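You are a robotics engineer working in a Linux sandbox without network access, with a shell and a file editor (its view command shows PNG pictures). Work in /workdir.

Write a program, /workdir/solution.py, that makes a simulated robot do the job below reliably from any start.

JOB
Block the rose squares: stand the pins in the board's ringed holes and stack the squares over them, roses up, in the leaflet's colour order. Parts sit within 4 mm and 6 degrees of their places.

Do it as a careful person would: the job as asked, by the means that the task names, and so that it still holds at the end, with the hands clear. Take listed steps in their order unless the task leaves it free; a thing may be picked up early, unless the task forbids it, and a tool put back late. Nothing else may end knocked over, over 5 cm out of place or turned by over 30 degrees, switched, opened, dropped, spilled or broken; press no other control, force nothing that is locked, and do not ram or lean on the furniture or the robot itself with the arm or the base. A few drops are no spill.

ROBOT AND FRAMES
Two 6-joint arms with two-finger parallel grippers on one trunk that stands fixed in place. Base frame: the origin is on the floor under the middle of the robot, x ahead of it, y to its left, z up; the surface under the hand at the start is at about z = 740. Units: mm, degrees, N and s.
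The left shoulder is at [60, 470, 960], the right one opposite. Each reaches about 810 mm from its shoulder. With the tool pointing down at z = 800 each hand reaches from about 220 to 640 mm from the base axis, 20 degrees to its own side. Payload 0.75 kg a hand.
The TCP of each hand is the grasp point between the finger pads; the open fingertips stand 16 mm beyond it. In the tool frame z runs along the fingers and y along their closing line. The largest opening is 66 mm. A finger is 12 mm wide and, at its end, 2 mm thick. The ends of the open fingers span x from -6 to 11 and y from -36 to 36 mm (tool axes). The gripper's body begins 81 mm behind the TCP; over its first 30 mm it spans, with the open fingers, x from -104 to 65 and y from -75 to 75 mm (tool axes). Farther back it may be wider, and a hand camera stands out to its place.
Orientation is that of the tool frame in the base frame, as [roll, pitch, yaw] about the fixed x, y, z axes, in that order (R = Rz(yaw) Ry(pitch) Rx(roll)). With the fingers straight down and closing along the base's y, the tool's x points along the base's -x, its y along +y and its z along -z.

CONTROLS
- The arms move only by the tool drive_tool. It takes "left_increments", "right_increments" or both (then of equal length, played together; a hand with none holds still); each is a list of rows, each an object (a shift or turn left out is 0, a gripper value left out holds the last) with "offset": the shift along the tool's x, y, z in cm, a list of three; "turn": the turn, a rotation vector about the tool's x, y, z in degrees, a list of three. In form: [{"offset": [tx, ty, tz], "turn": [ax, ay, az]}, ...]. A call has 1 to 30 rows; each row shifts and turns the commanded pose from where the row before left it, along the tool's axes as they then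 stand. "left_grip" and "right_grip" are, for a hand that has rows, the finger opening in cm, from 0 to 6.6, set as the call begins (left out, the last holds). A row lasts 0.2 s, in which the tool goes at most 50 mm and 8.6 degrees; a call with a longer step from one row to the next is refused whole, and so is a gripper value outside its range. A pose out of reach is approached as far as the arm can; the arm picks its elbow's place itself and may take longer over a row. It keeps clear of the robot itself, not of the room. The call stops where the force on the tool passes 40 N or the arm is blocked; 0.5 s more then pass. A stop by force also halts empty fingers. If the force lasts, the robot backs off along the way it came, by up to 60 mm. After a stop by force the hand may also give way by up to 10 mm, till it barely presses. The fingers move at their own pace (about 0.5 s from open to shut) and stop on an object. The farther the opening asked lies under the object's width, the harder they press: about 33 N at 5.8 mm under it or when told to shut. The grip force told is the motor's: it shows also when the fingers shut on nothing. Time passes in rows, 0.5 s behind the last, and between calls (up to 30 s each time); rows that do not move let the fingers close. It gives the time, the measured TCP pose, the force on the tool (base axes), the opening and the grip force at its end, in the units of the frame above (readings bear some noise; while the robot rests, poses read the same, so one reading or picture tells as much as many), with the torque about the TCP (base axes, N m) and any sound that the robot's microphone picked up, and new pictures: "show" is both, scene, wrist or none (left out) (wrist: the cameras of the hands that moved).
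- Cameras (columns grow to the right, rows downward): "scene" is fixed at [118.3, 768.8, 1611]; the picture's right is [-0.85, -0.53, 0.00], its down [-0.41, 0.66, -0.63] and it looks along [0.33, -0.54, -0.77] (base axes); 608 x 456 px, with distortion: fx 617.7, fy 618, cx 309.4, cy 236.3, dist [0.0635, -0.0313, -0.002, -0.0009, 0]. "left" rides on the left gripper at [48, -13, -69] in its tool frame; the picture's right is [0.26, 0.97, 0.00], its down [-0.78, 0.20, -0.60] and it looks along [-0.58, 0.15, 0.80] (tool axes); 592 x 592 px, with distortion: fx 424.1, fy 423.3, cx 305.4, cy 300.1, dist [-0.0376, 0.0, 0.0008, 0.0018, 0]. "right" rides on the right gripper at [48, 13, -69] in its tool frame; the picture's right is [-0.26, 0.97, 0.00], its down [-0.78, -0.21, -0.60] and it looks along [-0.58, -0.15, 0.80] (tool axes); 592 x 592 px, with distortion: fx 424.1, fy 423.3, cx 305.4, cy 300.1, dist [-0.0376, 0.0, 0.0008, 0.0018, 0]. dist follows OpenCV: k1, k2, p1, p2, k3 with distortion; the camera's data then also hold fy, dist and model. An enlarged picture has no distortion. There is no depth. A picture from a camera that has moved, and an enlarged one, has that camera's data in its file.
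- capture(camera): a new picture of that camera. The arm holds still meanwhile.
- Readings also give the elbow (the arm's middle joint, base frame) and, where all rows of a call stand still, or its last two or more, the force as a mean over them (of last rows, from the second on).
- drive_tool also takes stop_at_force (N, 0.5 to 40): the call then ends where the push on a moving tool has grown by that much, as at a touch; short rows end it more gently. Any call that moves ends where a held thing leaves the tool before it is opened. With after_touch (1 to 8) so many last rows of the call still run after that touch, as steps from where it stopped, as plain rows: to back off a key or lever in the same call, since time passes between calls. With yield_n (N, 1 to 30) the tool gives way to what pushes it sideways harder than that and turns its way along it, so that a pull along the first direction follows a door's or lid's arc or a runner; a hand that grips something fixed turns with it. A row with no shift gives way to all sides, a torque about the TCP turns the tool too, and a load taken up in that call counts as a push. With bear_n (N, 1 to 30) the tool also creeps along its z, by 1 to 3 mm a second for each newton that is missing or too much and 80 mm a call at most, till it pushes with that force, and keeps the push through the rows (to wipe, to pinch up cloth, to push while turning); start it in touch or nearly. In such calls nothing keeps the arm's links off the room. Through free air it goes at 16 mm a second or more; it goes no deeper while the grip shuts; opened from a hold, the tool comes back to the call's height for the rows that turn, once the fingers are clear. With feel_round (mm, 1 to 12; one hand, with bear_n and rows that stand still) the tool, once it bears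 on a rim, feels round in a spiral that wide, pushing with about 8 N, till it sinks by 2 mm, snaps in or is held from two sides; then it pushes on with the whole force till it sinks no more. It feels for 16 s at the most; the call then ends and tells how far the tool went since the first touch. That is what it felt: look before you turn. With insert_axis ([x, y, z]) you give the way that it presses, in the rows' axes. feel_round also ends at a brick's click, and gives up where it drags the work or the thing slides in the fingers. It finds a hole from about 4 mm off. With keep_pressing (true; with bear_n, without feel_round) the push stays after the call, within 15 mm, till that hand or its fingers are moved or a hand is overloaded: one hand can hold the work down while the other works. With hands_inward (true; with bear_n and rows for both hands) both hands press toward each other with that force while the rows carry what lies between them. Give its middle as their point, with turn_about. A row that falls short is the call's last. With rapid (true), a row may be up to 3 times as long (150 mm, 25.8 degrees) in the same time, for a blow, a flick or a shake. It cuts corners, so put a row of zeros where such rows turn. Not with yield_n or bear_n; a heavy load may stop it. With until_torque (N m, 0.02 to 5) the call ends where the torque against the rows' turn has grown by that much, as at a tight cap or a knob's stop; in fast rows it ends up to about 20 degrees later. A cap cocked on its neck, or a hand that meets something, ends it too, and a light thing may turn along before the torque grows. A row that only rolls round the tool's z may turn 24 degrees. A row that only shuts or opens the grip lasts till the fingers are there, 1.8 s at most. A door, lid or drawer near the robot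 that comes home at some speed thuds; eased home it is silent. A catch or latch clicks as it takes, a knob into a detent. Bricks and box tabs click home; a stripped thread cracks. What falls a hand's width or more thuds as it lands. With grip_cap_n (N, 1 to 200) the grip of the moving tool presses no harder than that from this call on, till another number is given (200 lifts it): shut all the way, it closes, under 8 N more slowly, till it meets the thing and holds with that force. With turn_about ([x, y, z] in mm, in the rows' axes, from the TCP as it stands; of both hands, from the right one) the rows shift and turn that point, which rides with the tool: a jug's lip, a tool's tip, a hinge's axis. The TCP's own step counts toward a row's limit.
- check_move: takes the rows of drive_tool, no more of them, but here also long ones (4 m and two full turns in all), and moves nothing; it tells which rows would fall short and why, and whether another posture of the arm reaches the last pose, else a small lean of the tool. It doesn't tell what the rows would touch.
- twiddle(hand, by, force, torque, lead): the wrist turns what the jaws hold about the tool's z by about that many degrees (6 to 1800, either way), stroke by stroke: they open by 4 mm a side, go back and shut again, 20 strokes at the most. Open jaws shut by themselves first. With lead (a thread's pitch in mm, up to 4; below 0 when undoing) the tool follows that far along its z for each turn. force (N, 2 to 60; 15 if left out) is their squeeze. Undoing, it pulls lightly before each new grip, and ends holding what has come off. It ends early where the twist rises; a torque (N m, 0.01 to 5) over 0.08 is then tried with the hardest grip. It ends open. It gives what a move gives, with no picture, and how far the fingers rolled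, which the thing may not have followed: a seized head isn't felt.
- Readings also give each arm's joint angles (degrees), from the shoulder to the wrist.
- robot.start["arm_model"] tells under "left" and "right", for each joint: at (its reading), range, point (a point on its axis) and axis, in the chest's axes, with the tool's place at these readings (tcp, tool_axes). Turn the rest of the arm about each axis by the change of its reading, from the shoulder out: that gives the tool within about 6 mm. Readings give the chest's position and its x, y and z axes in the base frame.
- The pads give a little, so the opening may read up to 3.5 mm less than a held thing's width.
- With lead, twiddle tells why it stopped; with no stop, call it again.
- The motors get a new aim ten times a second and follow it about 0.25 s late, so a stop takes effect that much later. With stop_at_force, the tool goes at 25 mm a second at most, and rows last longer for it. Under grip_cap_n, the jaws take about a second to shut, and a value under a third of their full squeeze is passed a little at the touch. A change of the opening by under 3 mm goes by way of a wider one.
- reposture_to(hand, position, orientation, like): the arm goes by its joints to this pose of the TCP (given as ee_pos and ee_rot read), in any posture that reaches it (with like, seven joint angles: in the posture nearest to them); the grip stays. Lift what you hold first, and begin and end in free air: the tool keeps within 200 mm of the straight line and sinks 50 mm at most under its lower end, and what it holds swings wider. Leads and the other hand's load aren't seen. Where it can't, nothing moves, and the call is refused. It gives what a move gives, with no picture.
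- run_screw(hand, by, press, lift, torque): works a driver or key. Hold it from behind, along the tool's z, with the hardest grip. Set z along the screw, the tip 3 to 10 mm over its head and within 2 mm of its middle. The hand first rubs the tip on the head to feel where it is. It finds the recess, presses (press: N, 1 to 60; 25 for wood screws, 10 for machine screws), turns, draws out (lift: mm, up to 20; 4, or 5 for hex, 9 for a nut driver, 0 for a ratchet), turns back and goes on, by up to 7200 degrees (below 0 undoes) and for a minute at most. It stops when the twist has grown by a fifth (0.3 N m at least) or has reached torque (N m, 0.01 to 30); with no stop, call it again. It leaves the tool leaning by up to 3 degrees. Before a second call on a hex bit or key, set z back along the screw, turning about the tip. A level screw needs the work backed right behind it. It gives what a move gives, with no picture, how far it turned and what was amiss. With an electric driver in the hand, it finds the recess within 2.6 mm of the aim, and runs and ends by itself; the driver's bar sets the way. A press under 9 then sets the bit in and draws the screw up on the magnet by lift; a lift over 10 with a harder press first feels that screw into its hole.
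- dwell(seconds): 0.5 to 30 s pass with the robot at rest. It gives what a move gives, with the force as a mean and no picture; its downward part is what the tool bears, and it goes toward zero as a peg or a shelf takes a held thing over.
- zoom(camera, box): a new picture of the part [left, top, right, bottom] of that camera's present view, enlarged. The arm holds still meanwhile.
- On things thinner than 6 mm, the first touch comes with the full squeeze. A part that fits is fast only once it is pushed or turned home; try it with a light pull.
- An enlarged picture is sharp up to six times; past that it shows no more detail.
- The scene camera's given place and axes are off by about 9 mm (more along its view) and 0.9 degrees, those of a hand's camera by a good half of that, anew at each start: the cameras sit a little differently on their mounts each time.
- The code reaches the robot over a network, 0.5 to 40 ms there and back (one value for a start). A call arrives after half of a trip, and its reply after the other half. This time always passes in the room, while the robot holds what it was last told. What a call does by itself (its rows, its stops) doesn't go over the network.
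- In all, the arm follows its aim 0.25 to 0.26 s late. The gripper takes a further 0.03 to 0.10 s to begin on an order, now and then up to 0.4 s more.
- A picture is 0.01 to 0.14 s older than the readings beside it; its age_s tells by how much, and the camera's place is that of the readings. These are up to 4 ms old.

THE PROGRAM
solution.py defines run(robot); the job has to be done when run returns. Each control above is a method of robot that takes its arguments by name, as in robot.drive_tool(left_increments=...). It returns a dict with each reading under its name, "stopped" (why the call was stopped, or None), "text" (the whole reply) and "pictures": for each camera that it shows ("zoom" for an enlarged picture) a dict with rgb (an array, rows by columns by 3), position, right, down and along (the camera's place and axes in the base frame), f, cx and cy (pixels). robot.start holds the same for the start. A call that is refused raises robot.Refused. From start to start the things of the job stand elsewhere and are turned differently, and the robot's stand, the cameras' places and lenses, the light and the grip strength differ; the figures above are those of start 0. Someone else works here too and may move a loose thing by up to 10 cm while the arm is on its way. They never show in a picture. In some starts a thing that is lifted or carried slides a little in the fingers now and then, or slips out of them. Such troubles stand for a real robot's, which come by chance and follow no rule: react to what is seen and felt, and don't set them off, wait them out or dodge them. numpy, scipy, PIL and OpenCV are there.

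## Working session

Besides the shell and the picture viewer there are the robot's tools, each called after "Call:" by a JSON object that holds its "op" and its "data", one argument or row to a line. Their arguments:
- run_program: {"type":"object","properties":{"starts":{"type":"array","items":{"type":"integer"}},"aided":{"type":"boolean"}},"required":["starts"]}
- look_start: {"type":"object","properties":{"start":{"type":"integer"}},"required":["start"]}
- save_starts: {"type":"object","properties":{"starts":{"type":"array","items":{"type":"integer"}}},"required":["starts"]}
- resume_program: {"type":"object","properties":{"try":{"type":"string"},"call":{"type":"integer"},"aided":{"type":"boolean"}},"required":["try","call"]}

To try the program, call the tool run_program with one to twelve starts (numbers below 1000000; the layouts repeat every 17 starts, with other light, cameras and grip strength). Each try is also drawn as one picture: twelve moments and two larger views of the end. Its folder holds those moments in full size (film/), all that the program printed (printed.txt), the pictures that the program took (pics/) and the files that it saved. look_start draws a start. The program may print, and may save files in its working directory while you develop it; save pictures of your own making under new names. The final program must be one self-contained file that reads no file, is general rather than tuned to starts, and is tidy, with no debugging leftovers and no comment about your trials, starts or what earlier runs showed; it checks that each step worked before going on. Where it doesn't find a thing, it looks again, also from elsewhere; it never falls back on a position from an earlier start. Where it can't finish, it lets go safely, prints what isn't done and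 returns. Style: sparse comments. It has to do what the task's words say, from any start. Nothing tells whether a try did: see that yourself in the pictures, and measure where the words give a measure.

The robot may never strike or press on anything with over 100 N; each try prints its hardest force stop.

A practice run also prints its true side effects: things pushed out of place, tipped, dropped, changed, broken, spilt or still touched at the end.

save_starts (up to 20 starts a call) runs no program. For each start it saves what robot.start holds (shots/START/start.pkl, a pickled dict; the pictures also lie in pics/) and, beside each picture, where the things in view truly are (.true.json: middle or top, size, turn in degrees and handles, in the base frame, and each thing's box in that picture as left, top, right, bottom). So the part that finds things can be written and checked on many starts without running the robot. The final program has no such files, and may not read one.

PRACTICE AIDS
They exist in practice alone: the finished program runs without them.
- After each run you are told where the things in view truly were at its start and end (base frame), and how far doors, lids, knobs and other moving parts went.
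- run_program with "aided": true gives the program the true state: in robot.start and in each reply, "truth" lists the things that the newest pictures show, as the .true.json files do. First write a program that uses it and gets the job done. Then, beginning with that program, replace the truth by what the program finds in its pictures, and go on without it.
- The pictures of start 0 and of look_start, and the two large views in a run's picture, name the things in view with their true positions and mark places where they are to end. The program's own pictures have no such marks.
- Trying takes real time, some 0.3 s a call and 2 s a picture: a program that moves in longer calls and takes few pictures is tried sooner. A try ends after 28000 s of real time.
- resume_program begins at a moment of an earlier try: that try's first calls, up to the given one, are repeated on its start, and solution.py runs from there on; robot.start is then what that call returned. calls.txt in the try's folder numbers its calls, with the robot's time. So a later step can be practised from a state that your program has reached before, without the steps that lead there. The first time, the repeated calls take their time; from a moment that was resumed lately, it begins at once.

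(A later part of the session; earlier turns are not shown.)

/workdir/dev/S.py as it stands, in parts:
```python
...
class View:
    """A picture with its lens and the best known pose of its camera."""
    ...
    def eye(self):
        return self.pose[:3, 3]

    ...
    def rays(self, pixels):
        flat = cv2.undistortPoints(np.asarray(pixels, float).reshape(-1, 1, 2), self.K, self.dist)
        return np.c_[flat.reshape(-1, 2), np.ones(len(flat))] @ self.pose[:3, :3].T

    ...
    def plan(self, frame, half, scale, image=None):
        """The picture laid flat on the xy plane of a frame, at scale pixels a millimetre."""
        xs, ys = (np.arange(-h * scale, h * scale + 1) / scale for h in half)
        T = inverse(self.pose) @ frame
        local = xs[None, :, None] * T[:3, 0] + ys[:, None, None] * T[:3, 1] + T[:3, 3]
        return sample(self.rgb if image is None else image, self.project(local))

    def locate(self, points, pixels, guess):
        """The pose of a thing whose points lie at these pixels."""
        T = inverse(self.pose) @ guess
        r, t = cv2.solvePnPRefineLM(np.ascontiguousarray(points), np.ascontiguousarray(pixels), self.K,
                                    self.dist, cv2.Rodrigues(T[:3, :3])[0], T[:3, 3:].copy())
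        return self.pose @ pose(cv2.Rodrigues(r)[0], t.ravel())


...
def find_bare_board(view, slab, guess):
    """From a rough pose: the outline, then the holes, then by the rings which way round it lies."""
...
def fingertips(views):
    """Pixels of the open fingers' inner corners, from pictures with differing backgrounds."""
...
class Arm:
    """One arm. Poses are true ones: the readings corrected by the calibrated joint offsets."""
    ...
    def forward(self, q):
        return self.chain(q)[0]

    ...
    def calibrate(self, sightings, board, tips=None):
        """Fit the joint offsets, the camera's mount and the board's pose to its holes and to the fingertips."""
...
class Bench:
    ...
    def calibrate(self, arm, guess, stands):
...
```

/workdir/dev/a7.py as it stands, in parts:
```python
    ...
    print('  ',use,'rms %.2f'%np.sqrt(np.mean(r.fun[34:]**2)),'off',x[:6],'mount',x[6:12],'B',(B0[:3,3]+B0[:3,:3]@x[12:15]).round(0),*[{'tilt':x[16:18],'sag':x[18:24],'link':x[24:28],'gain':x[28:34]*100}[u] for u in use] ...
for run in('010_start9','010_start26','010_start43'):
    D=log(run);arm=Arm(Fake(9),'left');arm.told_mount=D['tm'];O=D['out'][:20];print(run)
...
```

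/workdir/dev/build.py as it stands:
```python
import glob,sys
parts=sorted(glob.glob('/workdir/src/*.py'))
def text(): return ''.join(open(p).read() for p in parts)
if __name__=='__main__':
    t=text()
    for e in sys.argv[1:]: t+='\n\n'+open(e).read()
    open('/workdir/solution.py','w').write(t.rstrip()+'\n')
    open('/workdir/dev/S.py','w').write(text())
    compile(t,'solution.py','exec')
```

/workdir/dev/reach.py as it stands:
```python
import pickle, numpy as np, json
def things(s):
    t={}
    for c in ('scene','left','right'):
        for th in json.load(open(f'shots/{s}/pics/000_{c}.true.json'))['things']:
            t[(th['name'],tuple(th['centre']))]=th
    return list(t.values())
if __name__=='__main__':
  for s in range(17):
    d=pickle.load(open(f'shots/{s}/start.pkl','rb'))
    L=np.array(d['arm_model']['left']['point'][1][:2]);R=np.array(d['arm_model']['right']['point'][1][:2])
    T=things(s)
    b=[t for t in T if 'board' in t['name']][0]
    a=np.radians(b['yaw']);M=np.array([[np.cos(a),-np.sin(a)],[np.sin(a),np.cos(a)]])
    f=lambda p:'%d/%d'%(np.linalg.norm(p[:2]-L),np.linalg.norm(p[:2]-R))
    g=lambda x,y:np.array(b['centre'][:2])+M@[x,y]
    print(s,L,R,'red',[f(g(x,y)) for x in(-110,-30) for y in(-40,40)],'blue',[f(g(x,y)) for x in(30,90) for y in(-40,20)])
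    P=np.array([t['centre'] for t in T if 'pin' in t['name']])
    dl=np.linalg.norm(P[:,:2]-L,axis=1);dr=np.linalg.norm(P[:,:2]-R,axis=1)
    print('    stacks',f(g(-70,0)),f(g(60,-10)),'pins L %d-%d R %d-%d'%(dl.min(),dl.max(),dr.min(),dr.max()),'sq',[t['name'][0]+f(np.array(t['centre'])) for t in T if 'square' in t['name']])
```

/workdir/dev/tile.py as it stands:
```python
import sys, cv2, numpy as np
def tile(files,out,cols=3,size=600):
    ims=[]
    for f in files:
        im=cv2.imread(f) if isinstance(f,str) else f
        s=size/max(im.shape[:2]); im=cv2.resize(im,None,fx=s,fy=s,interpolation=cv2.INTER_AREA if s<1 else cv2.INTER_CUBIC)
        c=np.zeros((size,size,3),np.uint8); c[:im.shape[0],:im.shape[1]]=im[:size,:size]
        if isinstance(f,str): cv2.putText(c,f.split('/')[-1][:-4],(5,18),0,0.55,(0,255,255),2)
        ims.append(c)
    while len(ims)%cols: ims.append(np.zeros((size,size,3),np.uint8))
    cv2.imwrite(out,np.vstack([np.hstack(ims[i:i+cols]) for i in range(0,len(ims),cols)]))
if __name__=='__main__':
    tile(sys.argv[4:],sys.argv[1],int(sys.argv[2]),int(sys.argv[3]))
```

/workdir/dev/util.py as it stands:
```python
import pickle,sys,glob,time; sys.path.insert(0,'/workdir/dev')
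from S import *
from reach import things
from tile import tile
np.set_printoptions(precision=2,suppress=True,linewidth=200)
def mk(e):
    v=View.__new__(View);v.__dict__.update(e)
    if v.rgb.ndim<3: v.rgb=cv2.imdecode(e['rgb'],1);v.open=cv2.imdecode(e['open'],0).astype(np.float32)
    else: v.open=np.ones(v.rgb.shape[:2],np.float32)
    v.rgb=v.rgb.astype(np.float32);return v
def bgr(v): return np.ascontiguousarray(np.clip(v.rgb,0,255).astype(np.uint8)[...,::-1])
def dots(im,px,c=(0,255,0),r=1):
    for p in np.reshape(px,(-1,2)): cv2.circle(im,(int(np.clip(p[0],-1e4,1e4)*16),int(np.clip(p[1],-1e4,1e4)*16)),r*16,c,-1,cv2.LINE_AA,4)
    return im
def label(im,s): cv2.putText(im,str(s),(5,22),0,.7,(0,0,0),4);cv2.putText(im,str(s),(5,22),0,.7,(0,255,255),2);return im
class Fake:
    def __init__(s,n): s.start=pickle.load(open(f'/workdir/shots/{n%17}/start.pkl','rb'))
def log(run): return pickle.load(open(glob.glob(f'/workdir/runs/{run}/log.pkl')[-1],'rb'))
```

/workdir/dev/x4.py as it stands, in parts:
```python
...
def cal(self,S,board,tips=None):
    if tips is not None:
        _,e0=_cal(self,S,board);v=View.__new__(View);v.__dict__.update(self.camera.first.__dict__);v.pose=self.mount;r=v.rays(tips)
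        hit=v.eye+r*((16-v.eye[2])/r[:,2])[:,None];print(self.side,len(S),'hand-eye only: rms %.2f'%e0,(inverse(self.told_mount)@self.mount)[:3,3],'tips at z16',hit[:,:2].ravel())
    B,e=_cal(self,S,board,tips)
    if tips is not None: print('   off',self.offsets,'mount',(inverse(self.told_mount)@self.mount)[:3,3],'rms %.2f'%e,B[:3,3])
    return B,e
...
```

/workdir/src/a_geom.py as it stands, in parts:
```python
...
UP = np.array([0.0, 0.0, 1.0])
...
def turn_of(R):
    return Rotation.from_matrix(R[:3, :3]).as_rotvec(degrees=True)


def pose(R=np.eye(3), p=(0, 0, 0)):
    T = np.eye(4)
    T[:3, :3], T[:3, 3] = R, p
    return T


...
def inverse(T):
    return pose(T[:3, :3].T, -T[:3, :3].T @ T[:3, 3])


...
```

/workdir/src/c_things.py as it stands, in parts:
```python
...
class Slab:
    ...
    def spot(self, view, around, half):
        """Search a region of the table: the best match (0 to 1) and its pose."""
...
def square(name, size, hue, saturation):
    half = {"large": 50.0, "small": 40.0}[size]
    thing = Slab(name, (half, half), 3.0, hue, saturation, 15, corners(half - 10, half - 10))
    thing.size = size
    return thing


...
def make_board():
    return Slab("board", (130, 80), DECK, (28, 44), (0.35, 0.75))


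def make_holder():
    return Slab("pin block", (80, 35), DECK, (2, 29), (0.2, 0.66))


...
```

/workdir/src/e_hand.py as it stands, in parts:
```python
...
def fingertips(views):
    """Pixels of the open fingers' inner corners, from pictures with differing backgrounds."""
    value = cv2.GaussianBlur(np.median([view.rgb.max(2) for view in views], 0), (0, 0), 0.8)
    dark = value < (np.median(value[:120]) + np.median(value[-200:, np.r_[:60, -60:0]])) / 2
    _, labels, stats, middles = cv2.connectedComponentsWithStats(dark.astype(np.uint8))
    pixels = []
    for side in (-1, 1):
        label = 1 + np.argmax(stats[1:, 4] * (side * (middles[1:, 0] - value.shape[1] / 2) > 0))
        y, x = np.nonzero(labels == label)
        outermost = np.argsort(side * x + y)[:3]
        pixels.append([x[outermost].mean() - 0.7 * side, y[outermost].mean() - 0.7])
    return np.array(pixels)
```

View /workdir/dev/t.png

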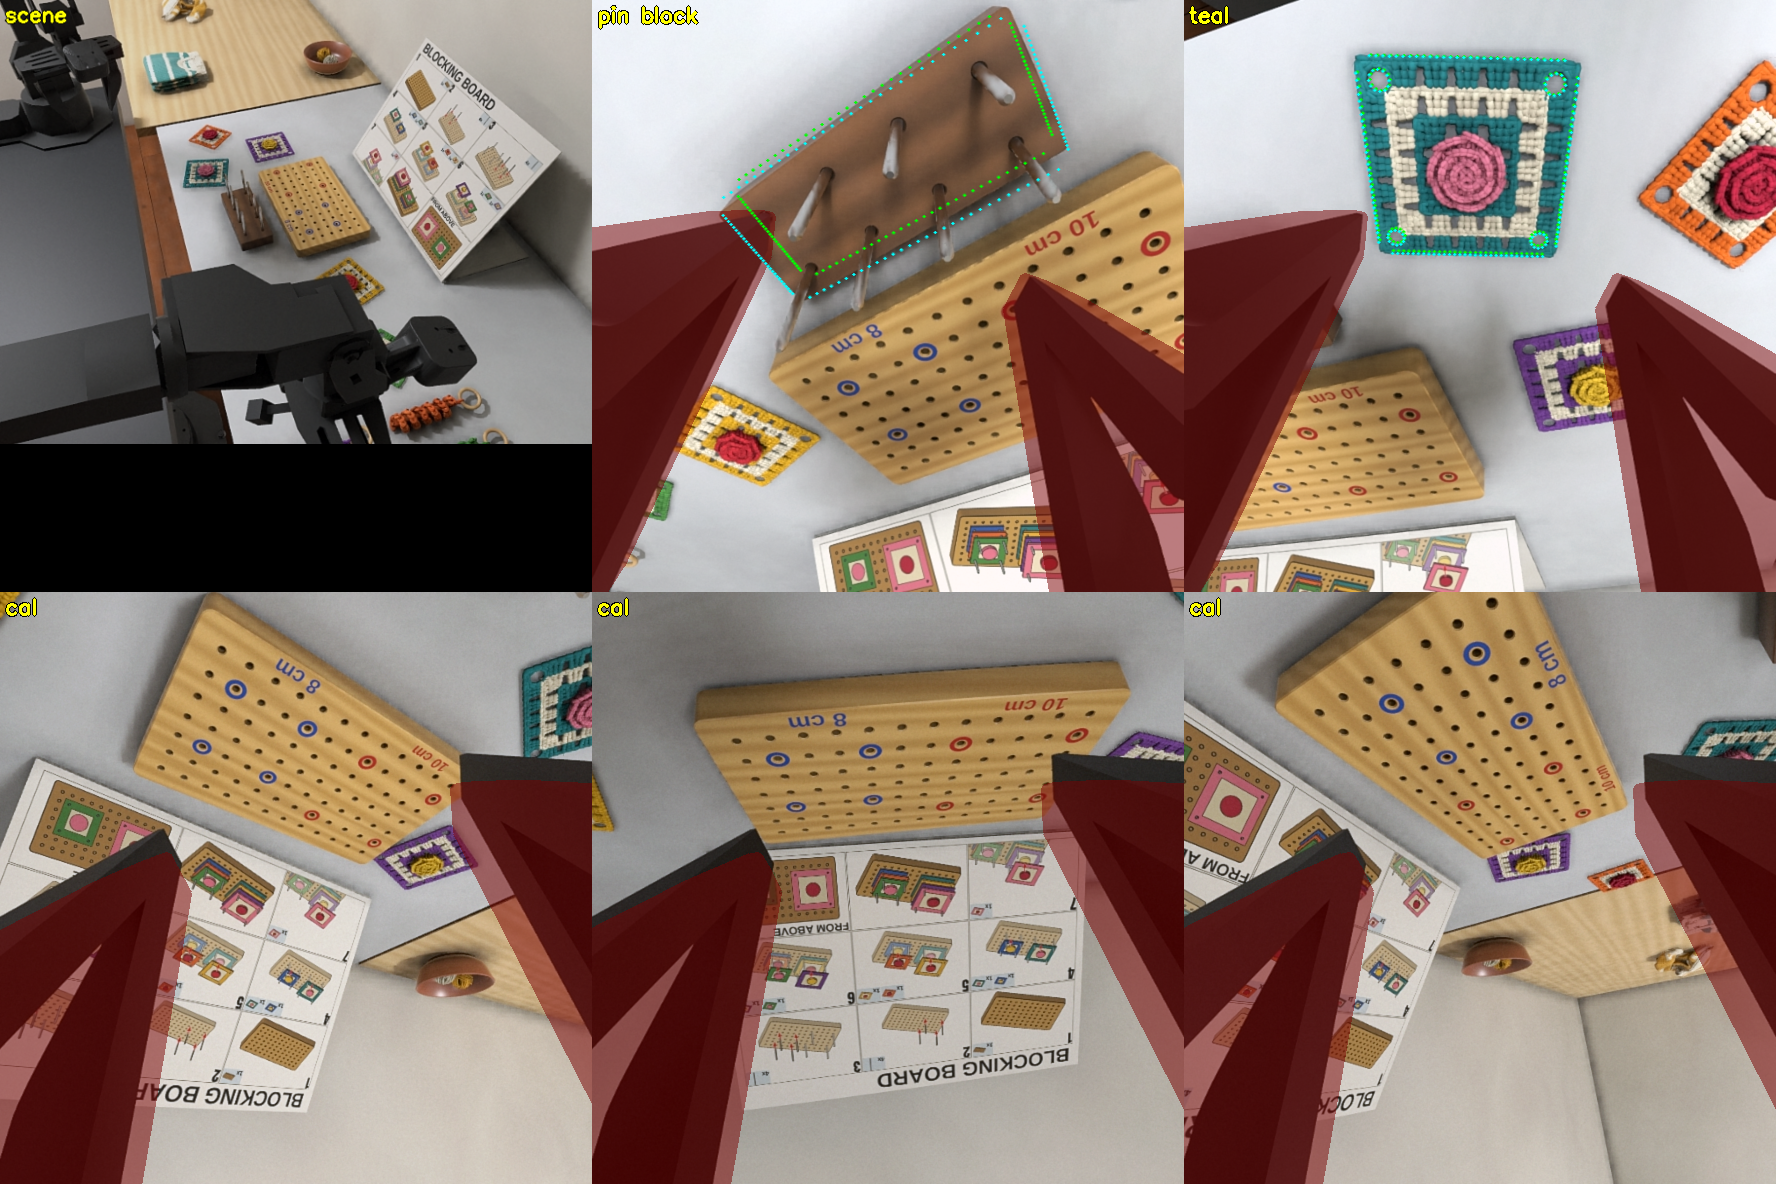

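```bash
cd /workdir && cat > dev/v2.py <<'E'
from util import *
print([np.array(Fake(s).start['pictures']['scene']['position']).astype(int).tolist() for s in range(17)])
print({tuple(np.array(Fake(s).start['chest position']).astype(int).tolist()) for s in range(17)})
L=log('011_start2');v=mk(L[14]);T=L[14]['T']
ims=[v.plan(T@pose(p=25*UP),(100,100),4)[...,::-1].astype(np.uint8).copy()]
for k in range(-100,101,20): cv2.line(ims[0],(400+4*k,0),(400+4*k,800),(0,255,0),1);cv2.line(ims[0],(0,400+4*k),(800,400+4*k),(0,255,0),1)
v=mk(L[15]);T=L[15]['T'];im=v.plan(T@pose(p=3*UP),(57,57),7)[...,::-1].astype(np.uint8).copy()
for k in range(-50,51,10): cv2.line(im,(399+7*k,0),(399+7*k,800),(0,255,0),1);cv2.line(im,(0,399+7*k),(800,399+7*k),(0,255,0),1)
ims.append(im)
L=log('011_start6');V=[mk(e) for e in L if e['side']=='right'];val=np.median([v.rgb.max(2) for v in V],0)
print(np.median(val[:120]),np.median(val[-200:,np.r_[:60,-60:0]]));ims.append(dots(np.dstack([val]*3).astype(np.uint8),fingertips(V)))
V=[mk(e) for e in L if e['side']=='left'];val=np.median([v.rgb.max(2) for v in V],0);ims.append(dots(np.dstack([val]*3).astype(np.uint8),fingertips(V)))
tile(ims,'dev/t.png',2,700)
E
python3 dev/v2.py
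```

```text
[[118, 768, 1611], [-124, -342, 2003], [257, -629, 1489], [164, 802, 1550], [0, 1053, 1725], [130, 781, 1445], [99, -419, 1654], [29, -553, 1987], [89, 833, 1429], [-277, -921, 2053], [36, 825, 1478], [55, 785, 1359], [140, 866, 1482], [165, 939, 1446], [187, 976, 1822], [161, 805, 1960], [66, 769, 1373]]
{(0, 0, 960), (0, 0, 959)}
161.0 187.0
```

View /workdir/dev/t.png

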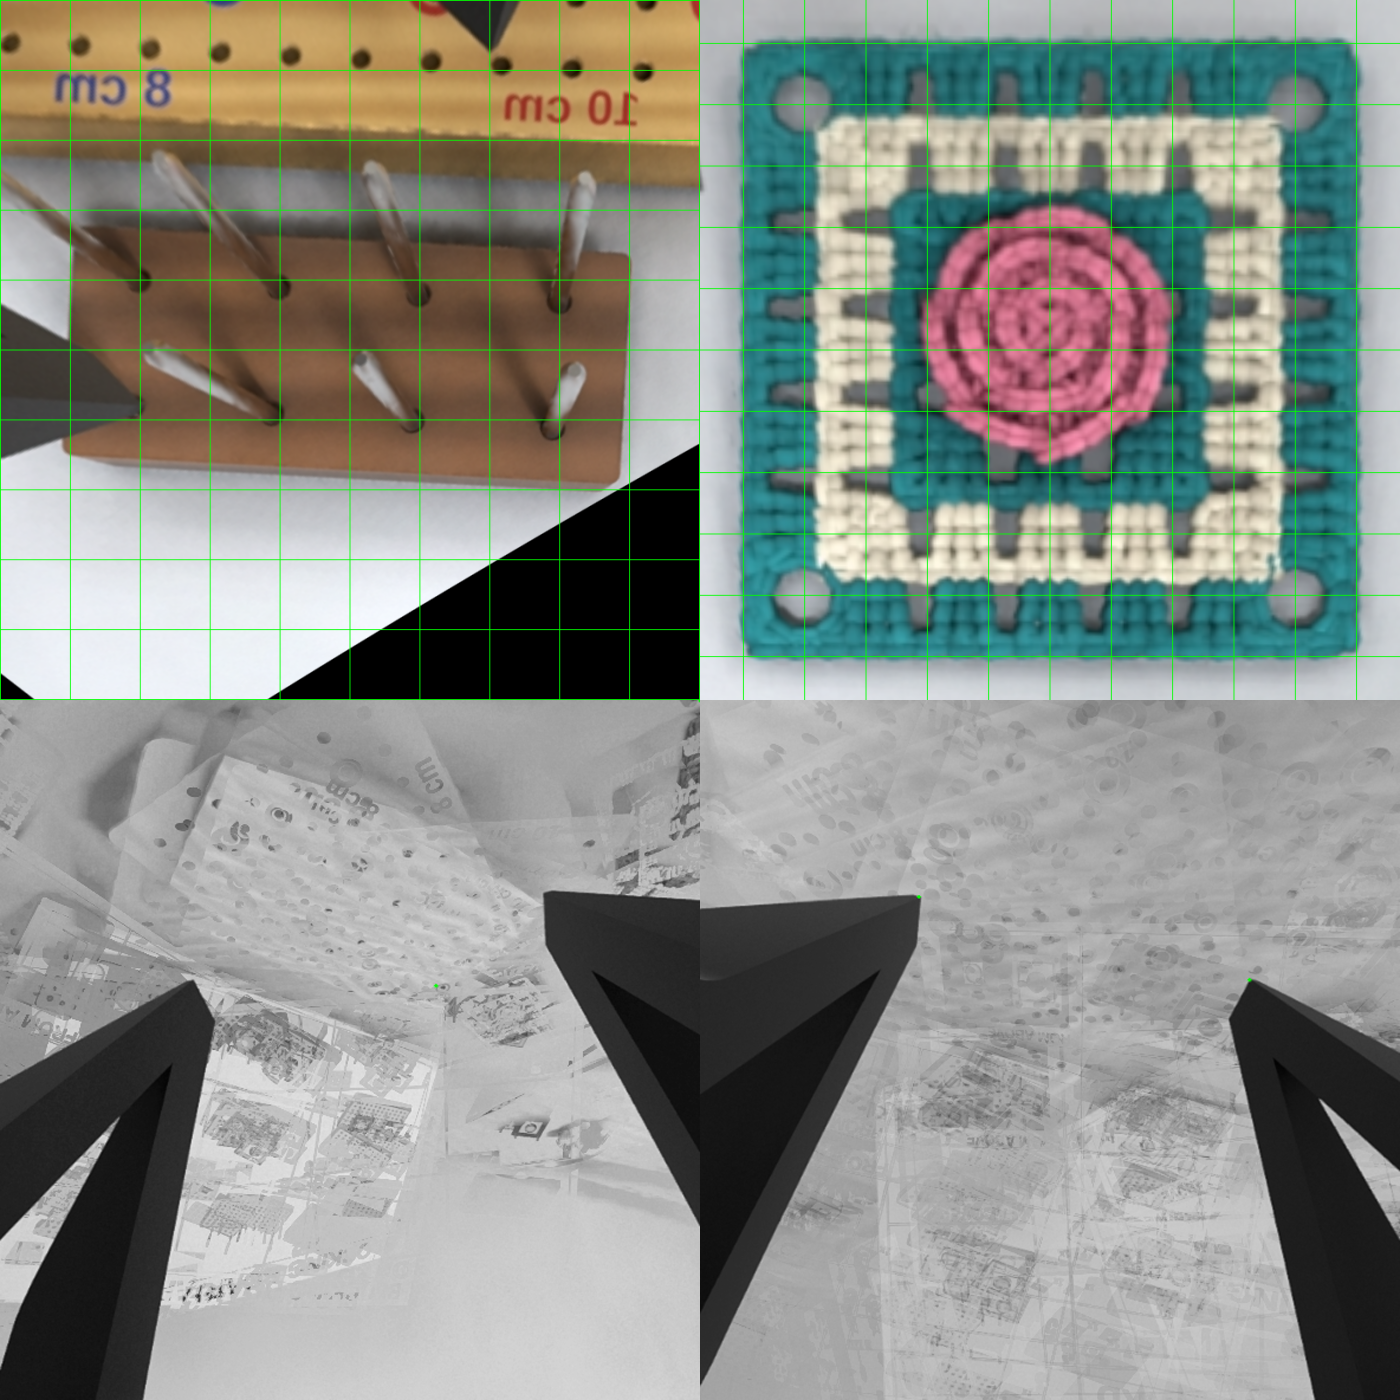

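```bash
cd /workdir && python3 - <<'E'
p='/workdir/src/e_hand.py';t=open(p).read()
t=t.replace("dark = value < (np.median(value[:120]) + np.median(value[-200:, np.r_[:60, -60:0]])) / 2","dark = value < 0.45 * np.median(value[:150]) + 0.55 * np.percentile(value, 12)")
open(p,'w').write(t)
p='/workdir/src/c_things.py';t=open(p).read()
t=t.replace("(80, 35)","(80, 33)").replace('half = {"large": 50.0, "small": 40.0}[size]','half, band = {"large": (50.0, 12.5), "small": (40.0, 15.0)}[size]').replace("saturation, 15, corners","saturation, band, corners")
open(p,'w').write(t)
E
python3 dev/build.py; cat > dev/a10.py <<'E'
from util import *
def report(arm,S,B,V,verbose=False):
    B,e=arm.calibrate(S,B);tips=fingertips(V);v=arm.camera.first;v.pose=arm.mount;r=v.rays(tips)
    print('rms %.2f'%e,arm.offsets,(inverse(arm.told_mount)@arm.mount)[:3,3],turn_of(inverse(arm.told_mount)@arm.mount),'B %.1f'%B[2,3],'tips',(v.eye+r*((16-v.eye[2])/r[:,2])[:,None])[:,:2].ravel())
    if verbose:
        for v,p,x in S:
            v.pose=arm.forward(v.q_read+arm.offsets)@arm.mount;d=inverse(B)@v.locate(p,x,B);print('   ',len(p),d[:3,3],turn_of(d),v.q_read.round(0))
for run in('010_start26','010_start43'):
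    D=log(run);arm=Arm(Fake(9),'left');arm.told_mount=D['tm'];S=[];V=[]
    for e in D['out'][:20]:
        v=View.__new__(View);v.__dict__.update(e);S.append((v,e['found'][1]+[0,0,25],e['found'][2]))
    for f in sorted(glob.glob(f'/workdir/runs/{run}/pics/*left.png'))[:20]:
        v=View.__new__(View);v.rgb=cv2.imread(f).astype(np.float32);V.append(v)
    report(arm,S,D['out'][0]['found'][0],V)
for run,s in(('011_start2',2),('011_start6',6)):
  for side in('left','right'):
    arm=Arm(Fake(s),side);V=[mk(e) for e in log(run) if e['tag']=='cal' and e['side']==side];S=[];b=make_board()
    for v in V:
        f=find_bare_board(v,b,b.spot(v,(580,100),(260,260))[1])
        if f: S.append((v,f[1],f[2]));B=f[0]
    print(run,side,len(S),len(V));report(arm,S,B,V,s==2 and side=='left')
E
python3 dev/a10.py
```

```text
rms 0.29 [-0.01  0.15 -0.07  4.45  0.44  2.41] [ -0.32   2.96 -14.03] [ 0.62  0.1  -0.04] B 738.3 tips [  8.59 -31.96   7.65  34.54]
rms 0.40 [-0.    0.08  0.13  4.34  0.37  2.35] [ 3.04 -2.23  8.5 ] [-0.29  0.   -0.15] B 737.1 tips [  9.4  -31.59   8.62  34.27]
011_start2 left 4 8
rms 0.17 [-0.    0.32 -0.96  0.7  -3.19  1.15] [-2.97 -3.97 -8.12] [0.32 0.37 0.25] B 739.2 tips [  8.85 -33.64   7.86  31.21]
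    76 [-0.02 -0.05  0.23] [0.28 0.25 0.08] [38. 34. 52. -0. 91.  2.]
    68 [-0.12  0.13  0.11] [0.38 0.33 0.07] [ 33.  44.  48.   1.  89. -43.]
    72 [-0.09  0.17 -0.12] [0.21 0.11 0.01] [43. 45. 45. -5. 89. 46.]
    70 [-0.01  0.18 -0.13] [0.25 0.01 0.05] [ 46.  35.  76. -17.  59.  50.]
011_start2 right 5 5
rms 0.17 [-0.   -0.03 -0.16  0.03  0.21  0.04] [  1.97  -0.71 -12.87] [ 0.27 -0.34 -0.27] B 740.0 tips [  8.14 -31.72   8.9   34.92]
011_start6 left 4 8
rms 0.19 [-0.    0.16 -0.18 -1.05  2.    0.23] [-4.89  3.45 -3.77] [-0.12 -0.05  0.01] B 740.2 tips [  9.18 -33.52   8.93  33.1 ]
011_start6 right 5 5
rms 0.16 [ 0.    0.13  0.27 -2.5   1.35 -5.55] [-2.01  2.43  2.6 ] [-0.63  0.   -0.25] B 739.5 tips [  8.59 -33.8    9.15  31.2 ]
```

```bash
cd /workdir && wc -l src/*.py dev/*.py && cat src/a_geom.py src/b_cam.py
```

```text
    90 src/a_geom.py
    74 src/b_cam.py
   134 src/c_things.py
    71 src/d_board.py
    73 src/e_hand.py
   245 src/f_arm.py
    84 src/g_job.py
   771 dev/S.py
    16 dev/a1.py
    21 dev/a10.py
    22 dev/a2.py
    19 dev/a3.py
    37 dev/a4.py
    10 dev/a5.py
    12 dev/a6.py
    22 dev/a7.py
    22 dev/a8.py
     8 dev/a9.py
    37 dev/base.py
     9 dev/build.py
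    22 dev/c1.py
    31 dev/kin.py
    16 dev/lay.py
    22 dev/mont.py
    43 dev/p1.py
    17 dev/p2.py
    21 dev/p3.py
     9 dev/plot.py
    20 dev/reach.py
    15 dev/shape.py
     6 dev/show.py
    10 dev/t_board.py
    10 dev/t_spot.py
    13 dev/tile.py
    18 dev/util.py
    10 dev/v1.py
    13 dev/v2.py
    72 dev/vis0.py
    38 dev/x1.py
    35 dev/x2.py
    23 dev/x3.py
    22 dev/x4.py
    19 dev/x_common.py
  2282 total
"""Stand the pins in the blocking board and stack the rose squares over them."""
import itertools

import cv2
import numpy as np
from scipy.optimize import least_squares
from scipy.spatial.transform import Rotation

UP = np.array([0.0, 0.0, 1.0])
TABLE = 740.0
DECK = 25.0
PIN_LENGTH, PIN_RADIUS, HOLE_DEPTH = 85.0, 2.5, 19.0
STANDING = PIN_LENGTH - HOLE_DEPTH
PIN_TOP = TABLE + DECK + STANDING


# ---------------------------------------------------------------- geometry

def norm(v, axis=None):
    return np.linalg.norm(v, axis=axis)


def turn(vector):
    return cv2.Rodrigues(np.radians(np.asarray(vector, float)))[0]


def turn_of(R):
    return Rotation.from_matrix(R[:3, :3]).as_rotvec(degrees=True)


def pose(R=np.eye(3), p=(0, 0, 0)):
    T = np.eye(4)
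    T[:3, :3], T[:3, 3] = R, p
    return T


def flat_pose(x, y, z, yaw):
    return pose(turn([0, 0, yaw]), [x, y, z])


def nudge(six):
    return pose(turn(six[3:6]), six[:3])


def inverse(T):
    return pose(T[:3, :3].T, -T[:3, :3].T @ T[:3, 3])


def carry(T, points):
    return np.asarray(points, float) @ T[:3, :3].T + T[:3, 3]


def shifted(T, by):
    return pose(T[:3, :3], T[:3, 3] + by)


def bearing(v):
    return np.degrees(np.arctan2(v[1], v[0]))


def yaw_of(T):
    return bearing(T[:2, 0])


def lean_of(axis):
    return np.degrees(np.arccos(np.clip(axis[2] / norm(axis), -1, 1)))


def wrap(angle, period=360.0):
    return (angle + period / 2) % period - period / 2


def levelled(T):
    return flat_pose(*T[:3, 3], yaw_of(T))


def blend(A, B, share):
    R = turn(share * turn_of(B[:3, :3] @ A[:3, :3].T)) @ A[:3, :3]
    return pose(R, A[:3, 3] + share * (B[:3, 3] - A[:3, 3]))


def hand_axes(heading, tilt):
    """Fingers down, then swung by tilt towards the heading; the closing line stays level."""
    return turn([0, 0, heading]) @ turn([0, -tilt, 0]) @ np.diag([-1.0, 1.0, -1.0])


class Trouble(Exception):
    pass


# ---------------------------------------------------------------- pictures

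def white_of(rgb):
    pixels = rgb.reshape(-1, 3)[::7].astype(float)
    top = pixels.max(1)
    pixels = pixels[(top > 80) & (top < 250) & (pixels.min(1) > 0.7 * top)]
    return np.median(pixels / pixels.mean(1, keepdims=True), 0) if len(pixels) > 200 else np.ones(3)


def sample(image, pixels):
    pixels = np.clip(pixels, -1e4, 1e4).astype(np.float32)
    return cv2.remap(image, pixels[..., 0], pixels[..., 1], cv2.INTER_LINEAR, borderValue=0)


def chroma(rgb):
    r, g, b = np.moveaxis(np.log(rgb + 12), -1, 0)
    return np.stack([r - g, b - (r + g) / 2], -1)


class View:
    """A picture with its lens and the best known pose of its camera."""

    def __init__(self, picture, white=1.0):
        self.rgb = np.ascontiguousarray(picture["rgb"] / white, np.float32)
        self.open = np.ones(self.rgb.shape[:2], np.float32)
        u, _, vt = np.linalg.svd(np.array([picture["right"], picture["down"], picture["along"]], float).T)
        self.pose = pose(u @ vt, picture["position"])
        self.K = np.array([[picture["f"], 0, picture["cx"]],
                           [0, picture.get("fy", picture["f"]), picture["cy"]], [0, 0, 1.0]])
        self.dist = np.array(picture.get("dist", np.zeros(5)), float)

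    @property
    def eye(self):
        return self.pose[:3, 3]

    def project(self, local):
        z = np.maximum(local[..., 2], 1e-3)
        x, y = local[..., 0] / z, local[..., 1] / z
        k1, k2, p1, p2, k3 = self.dist
        r = np.minimum(x * x + y * y, 1.5)
        gain = 1 + r * (k1 + r * (k2 + r * k3))
        u = x * gain + 2 * p1 * x * y + p2 * (r + 2 * x * x)
        v = y * gain + p1 * (r + 2 * y * y) + 2 * p2 * x * y
        return np.stack([self.K[0, 0] * u + self.K[0, 2], self.K[1, 1] * v + self.K[1, 2]], -1)

    def pixels(self, points):
        return self.project(carry(inverse(self.pose), points))

    def rays(self, pixels):
        flat = cv2.undistortPoints(np.asarray(pixels, float).reshape(-1, 1, 2), self.K, self.dist)
        return np.c_[flat.reshape(-1, 2), np.ones(len(flat))] @ self.pose[:3, :3].T

    def cover(self, points):
        """Mark what a convex body hides."""
        local = carry(inverse(self.pose), points)
        hull = cv2.convexHull(self.project(local[local[:, 2] > 5]).astype(np.int32))
        cv2.fillConvexPoly(self.open, hull, 0)
        cv2.polylines(self.open, [hull], True, 0, int(self.K[0, 0] / 60))

    def plan(self, frame, half, scale, image=None):
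        """The picture laid flat on the xy plane of a frame, at scale pixels a millimetre."""
        xs, ys = (np.arange(-h * scale, h * scale + 1) / scale for h in half)
        T = inverse(self.pose) @ frame
        local = xs[None, :, None] * T[:3, 0] + ys[:, None, None] * T[:3, 1] + T[:3, 3]
        return sample(self.rgb if image is None else image, self.project(local))

    def locate(self, points, pixels, guess):
        """The pose of a thing whose points lie at these pixels."""
        T = inverse(self.pose) @ guess
        r, t = cv2.solvePnPRefineLM(np.ascontiguousarray(points), np.ascontiguousarray(pixels), self.K,
                                    self.dist, cv2.Rodrigues(T[:3, :3])[0], T[:3, 3:].copy())
        return self.pose @ pose(cv2.Rodrigues(r)[0], t.ravel())
```

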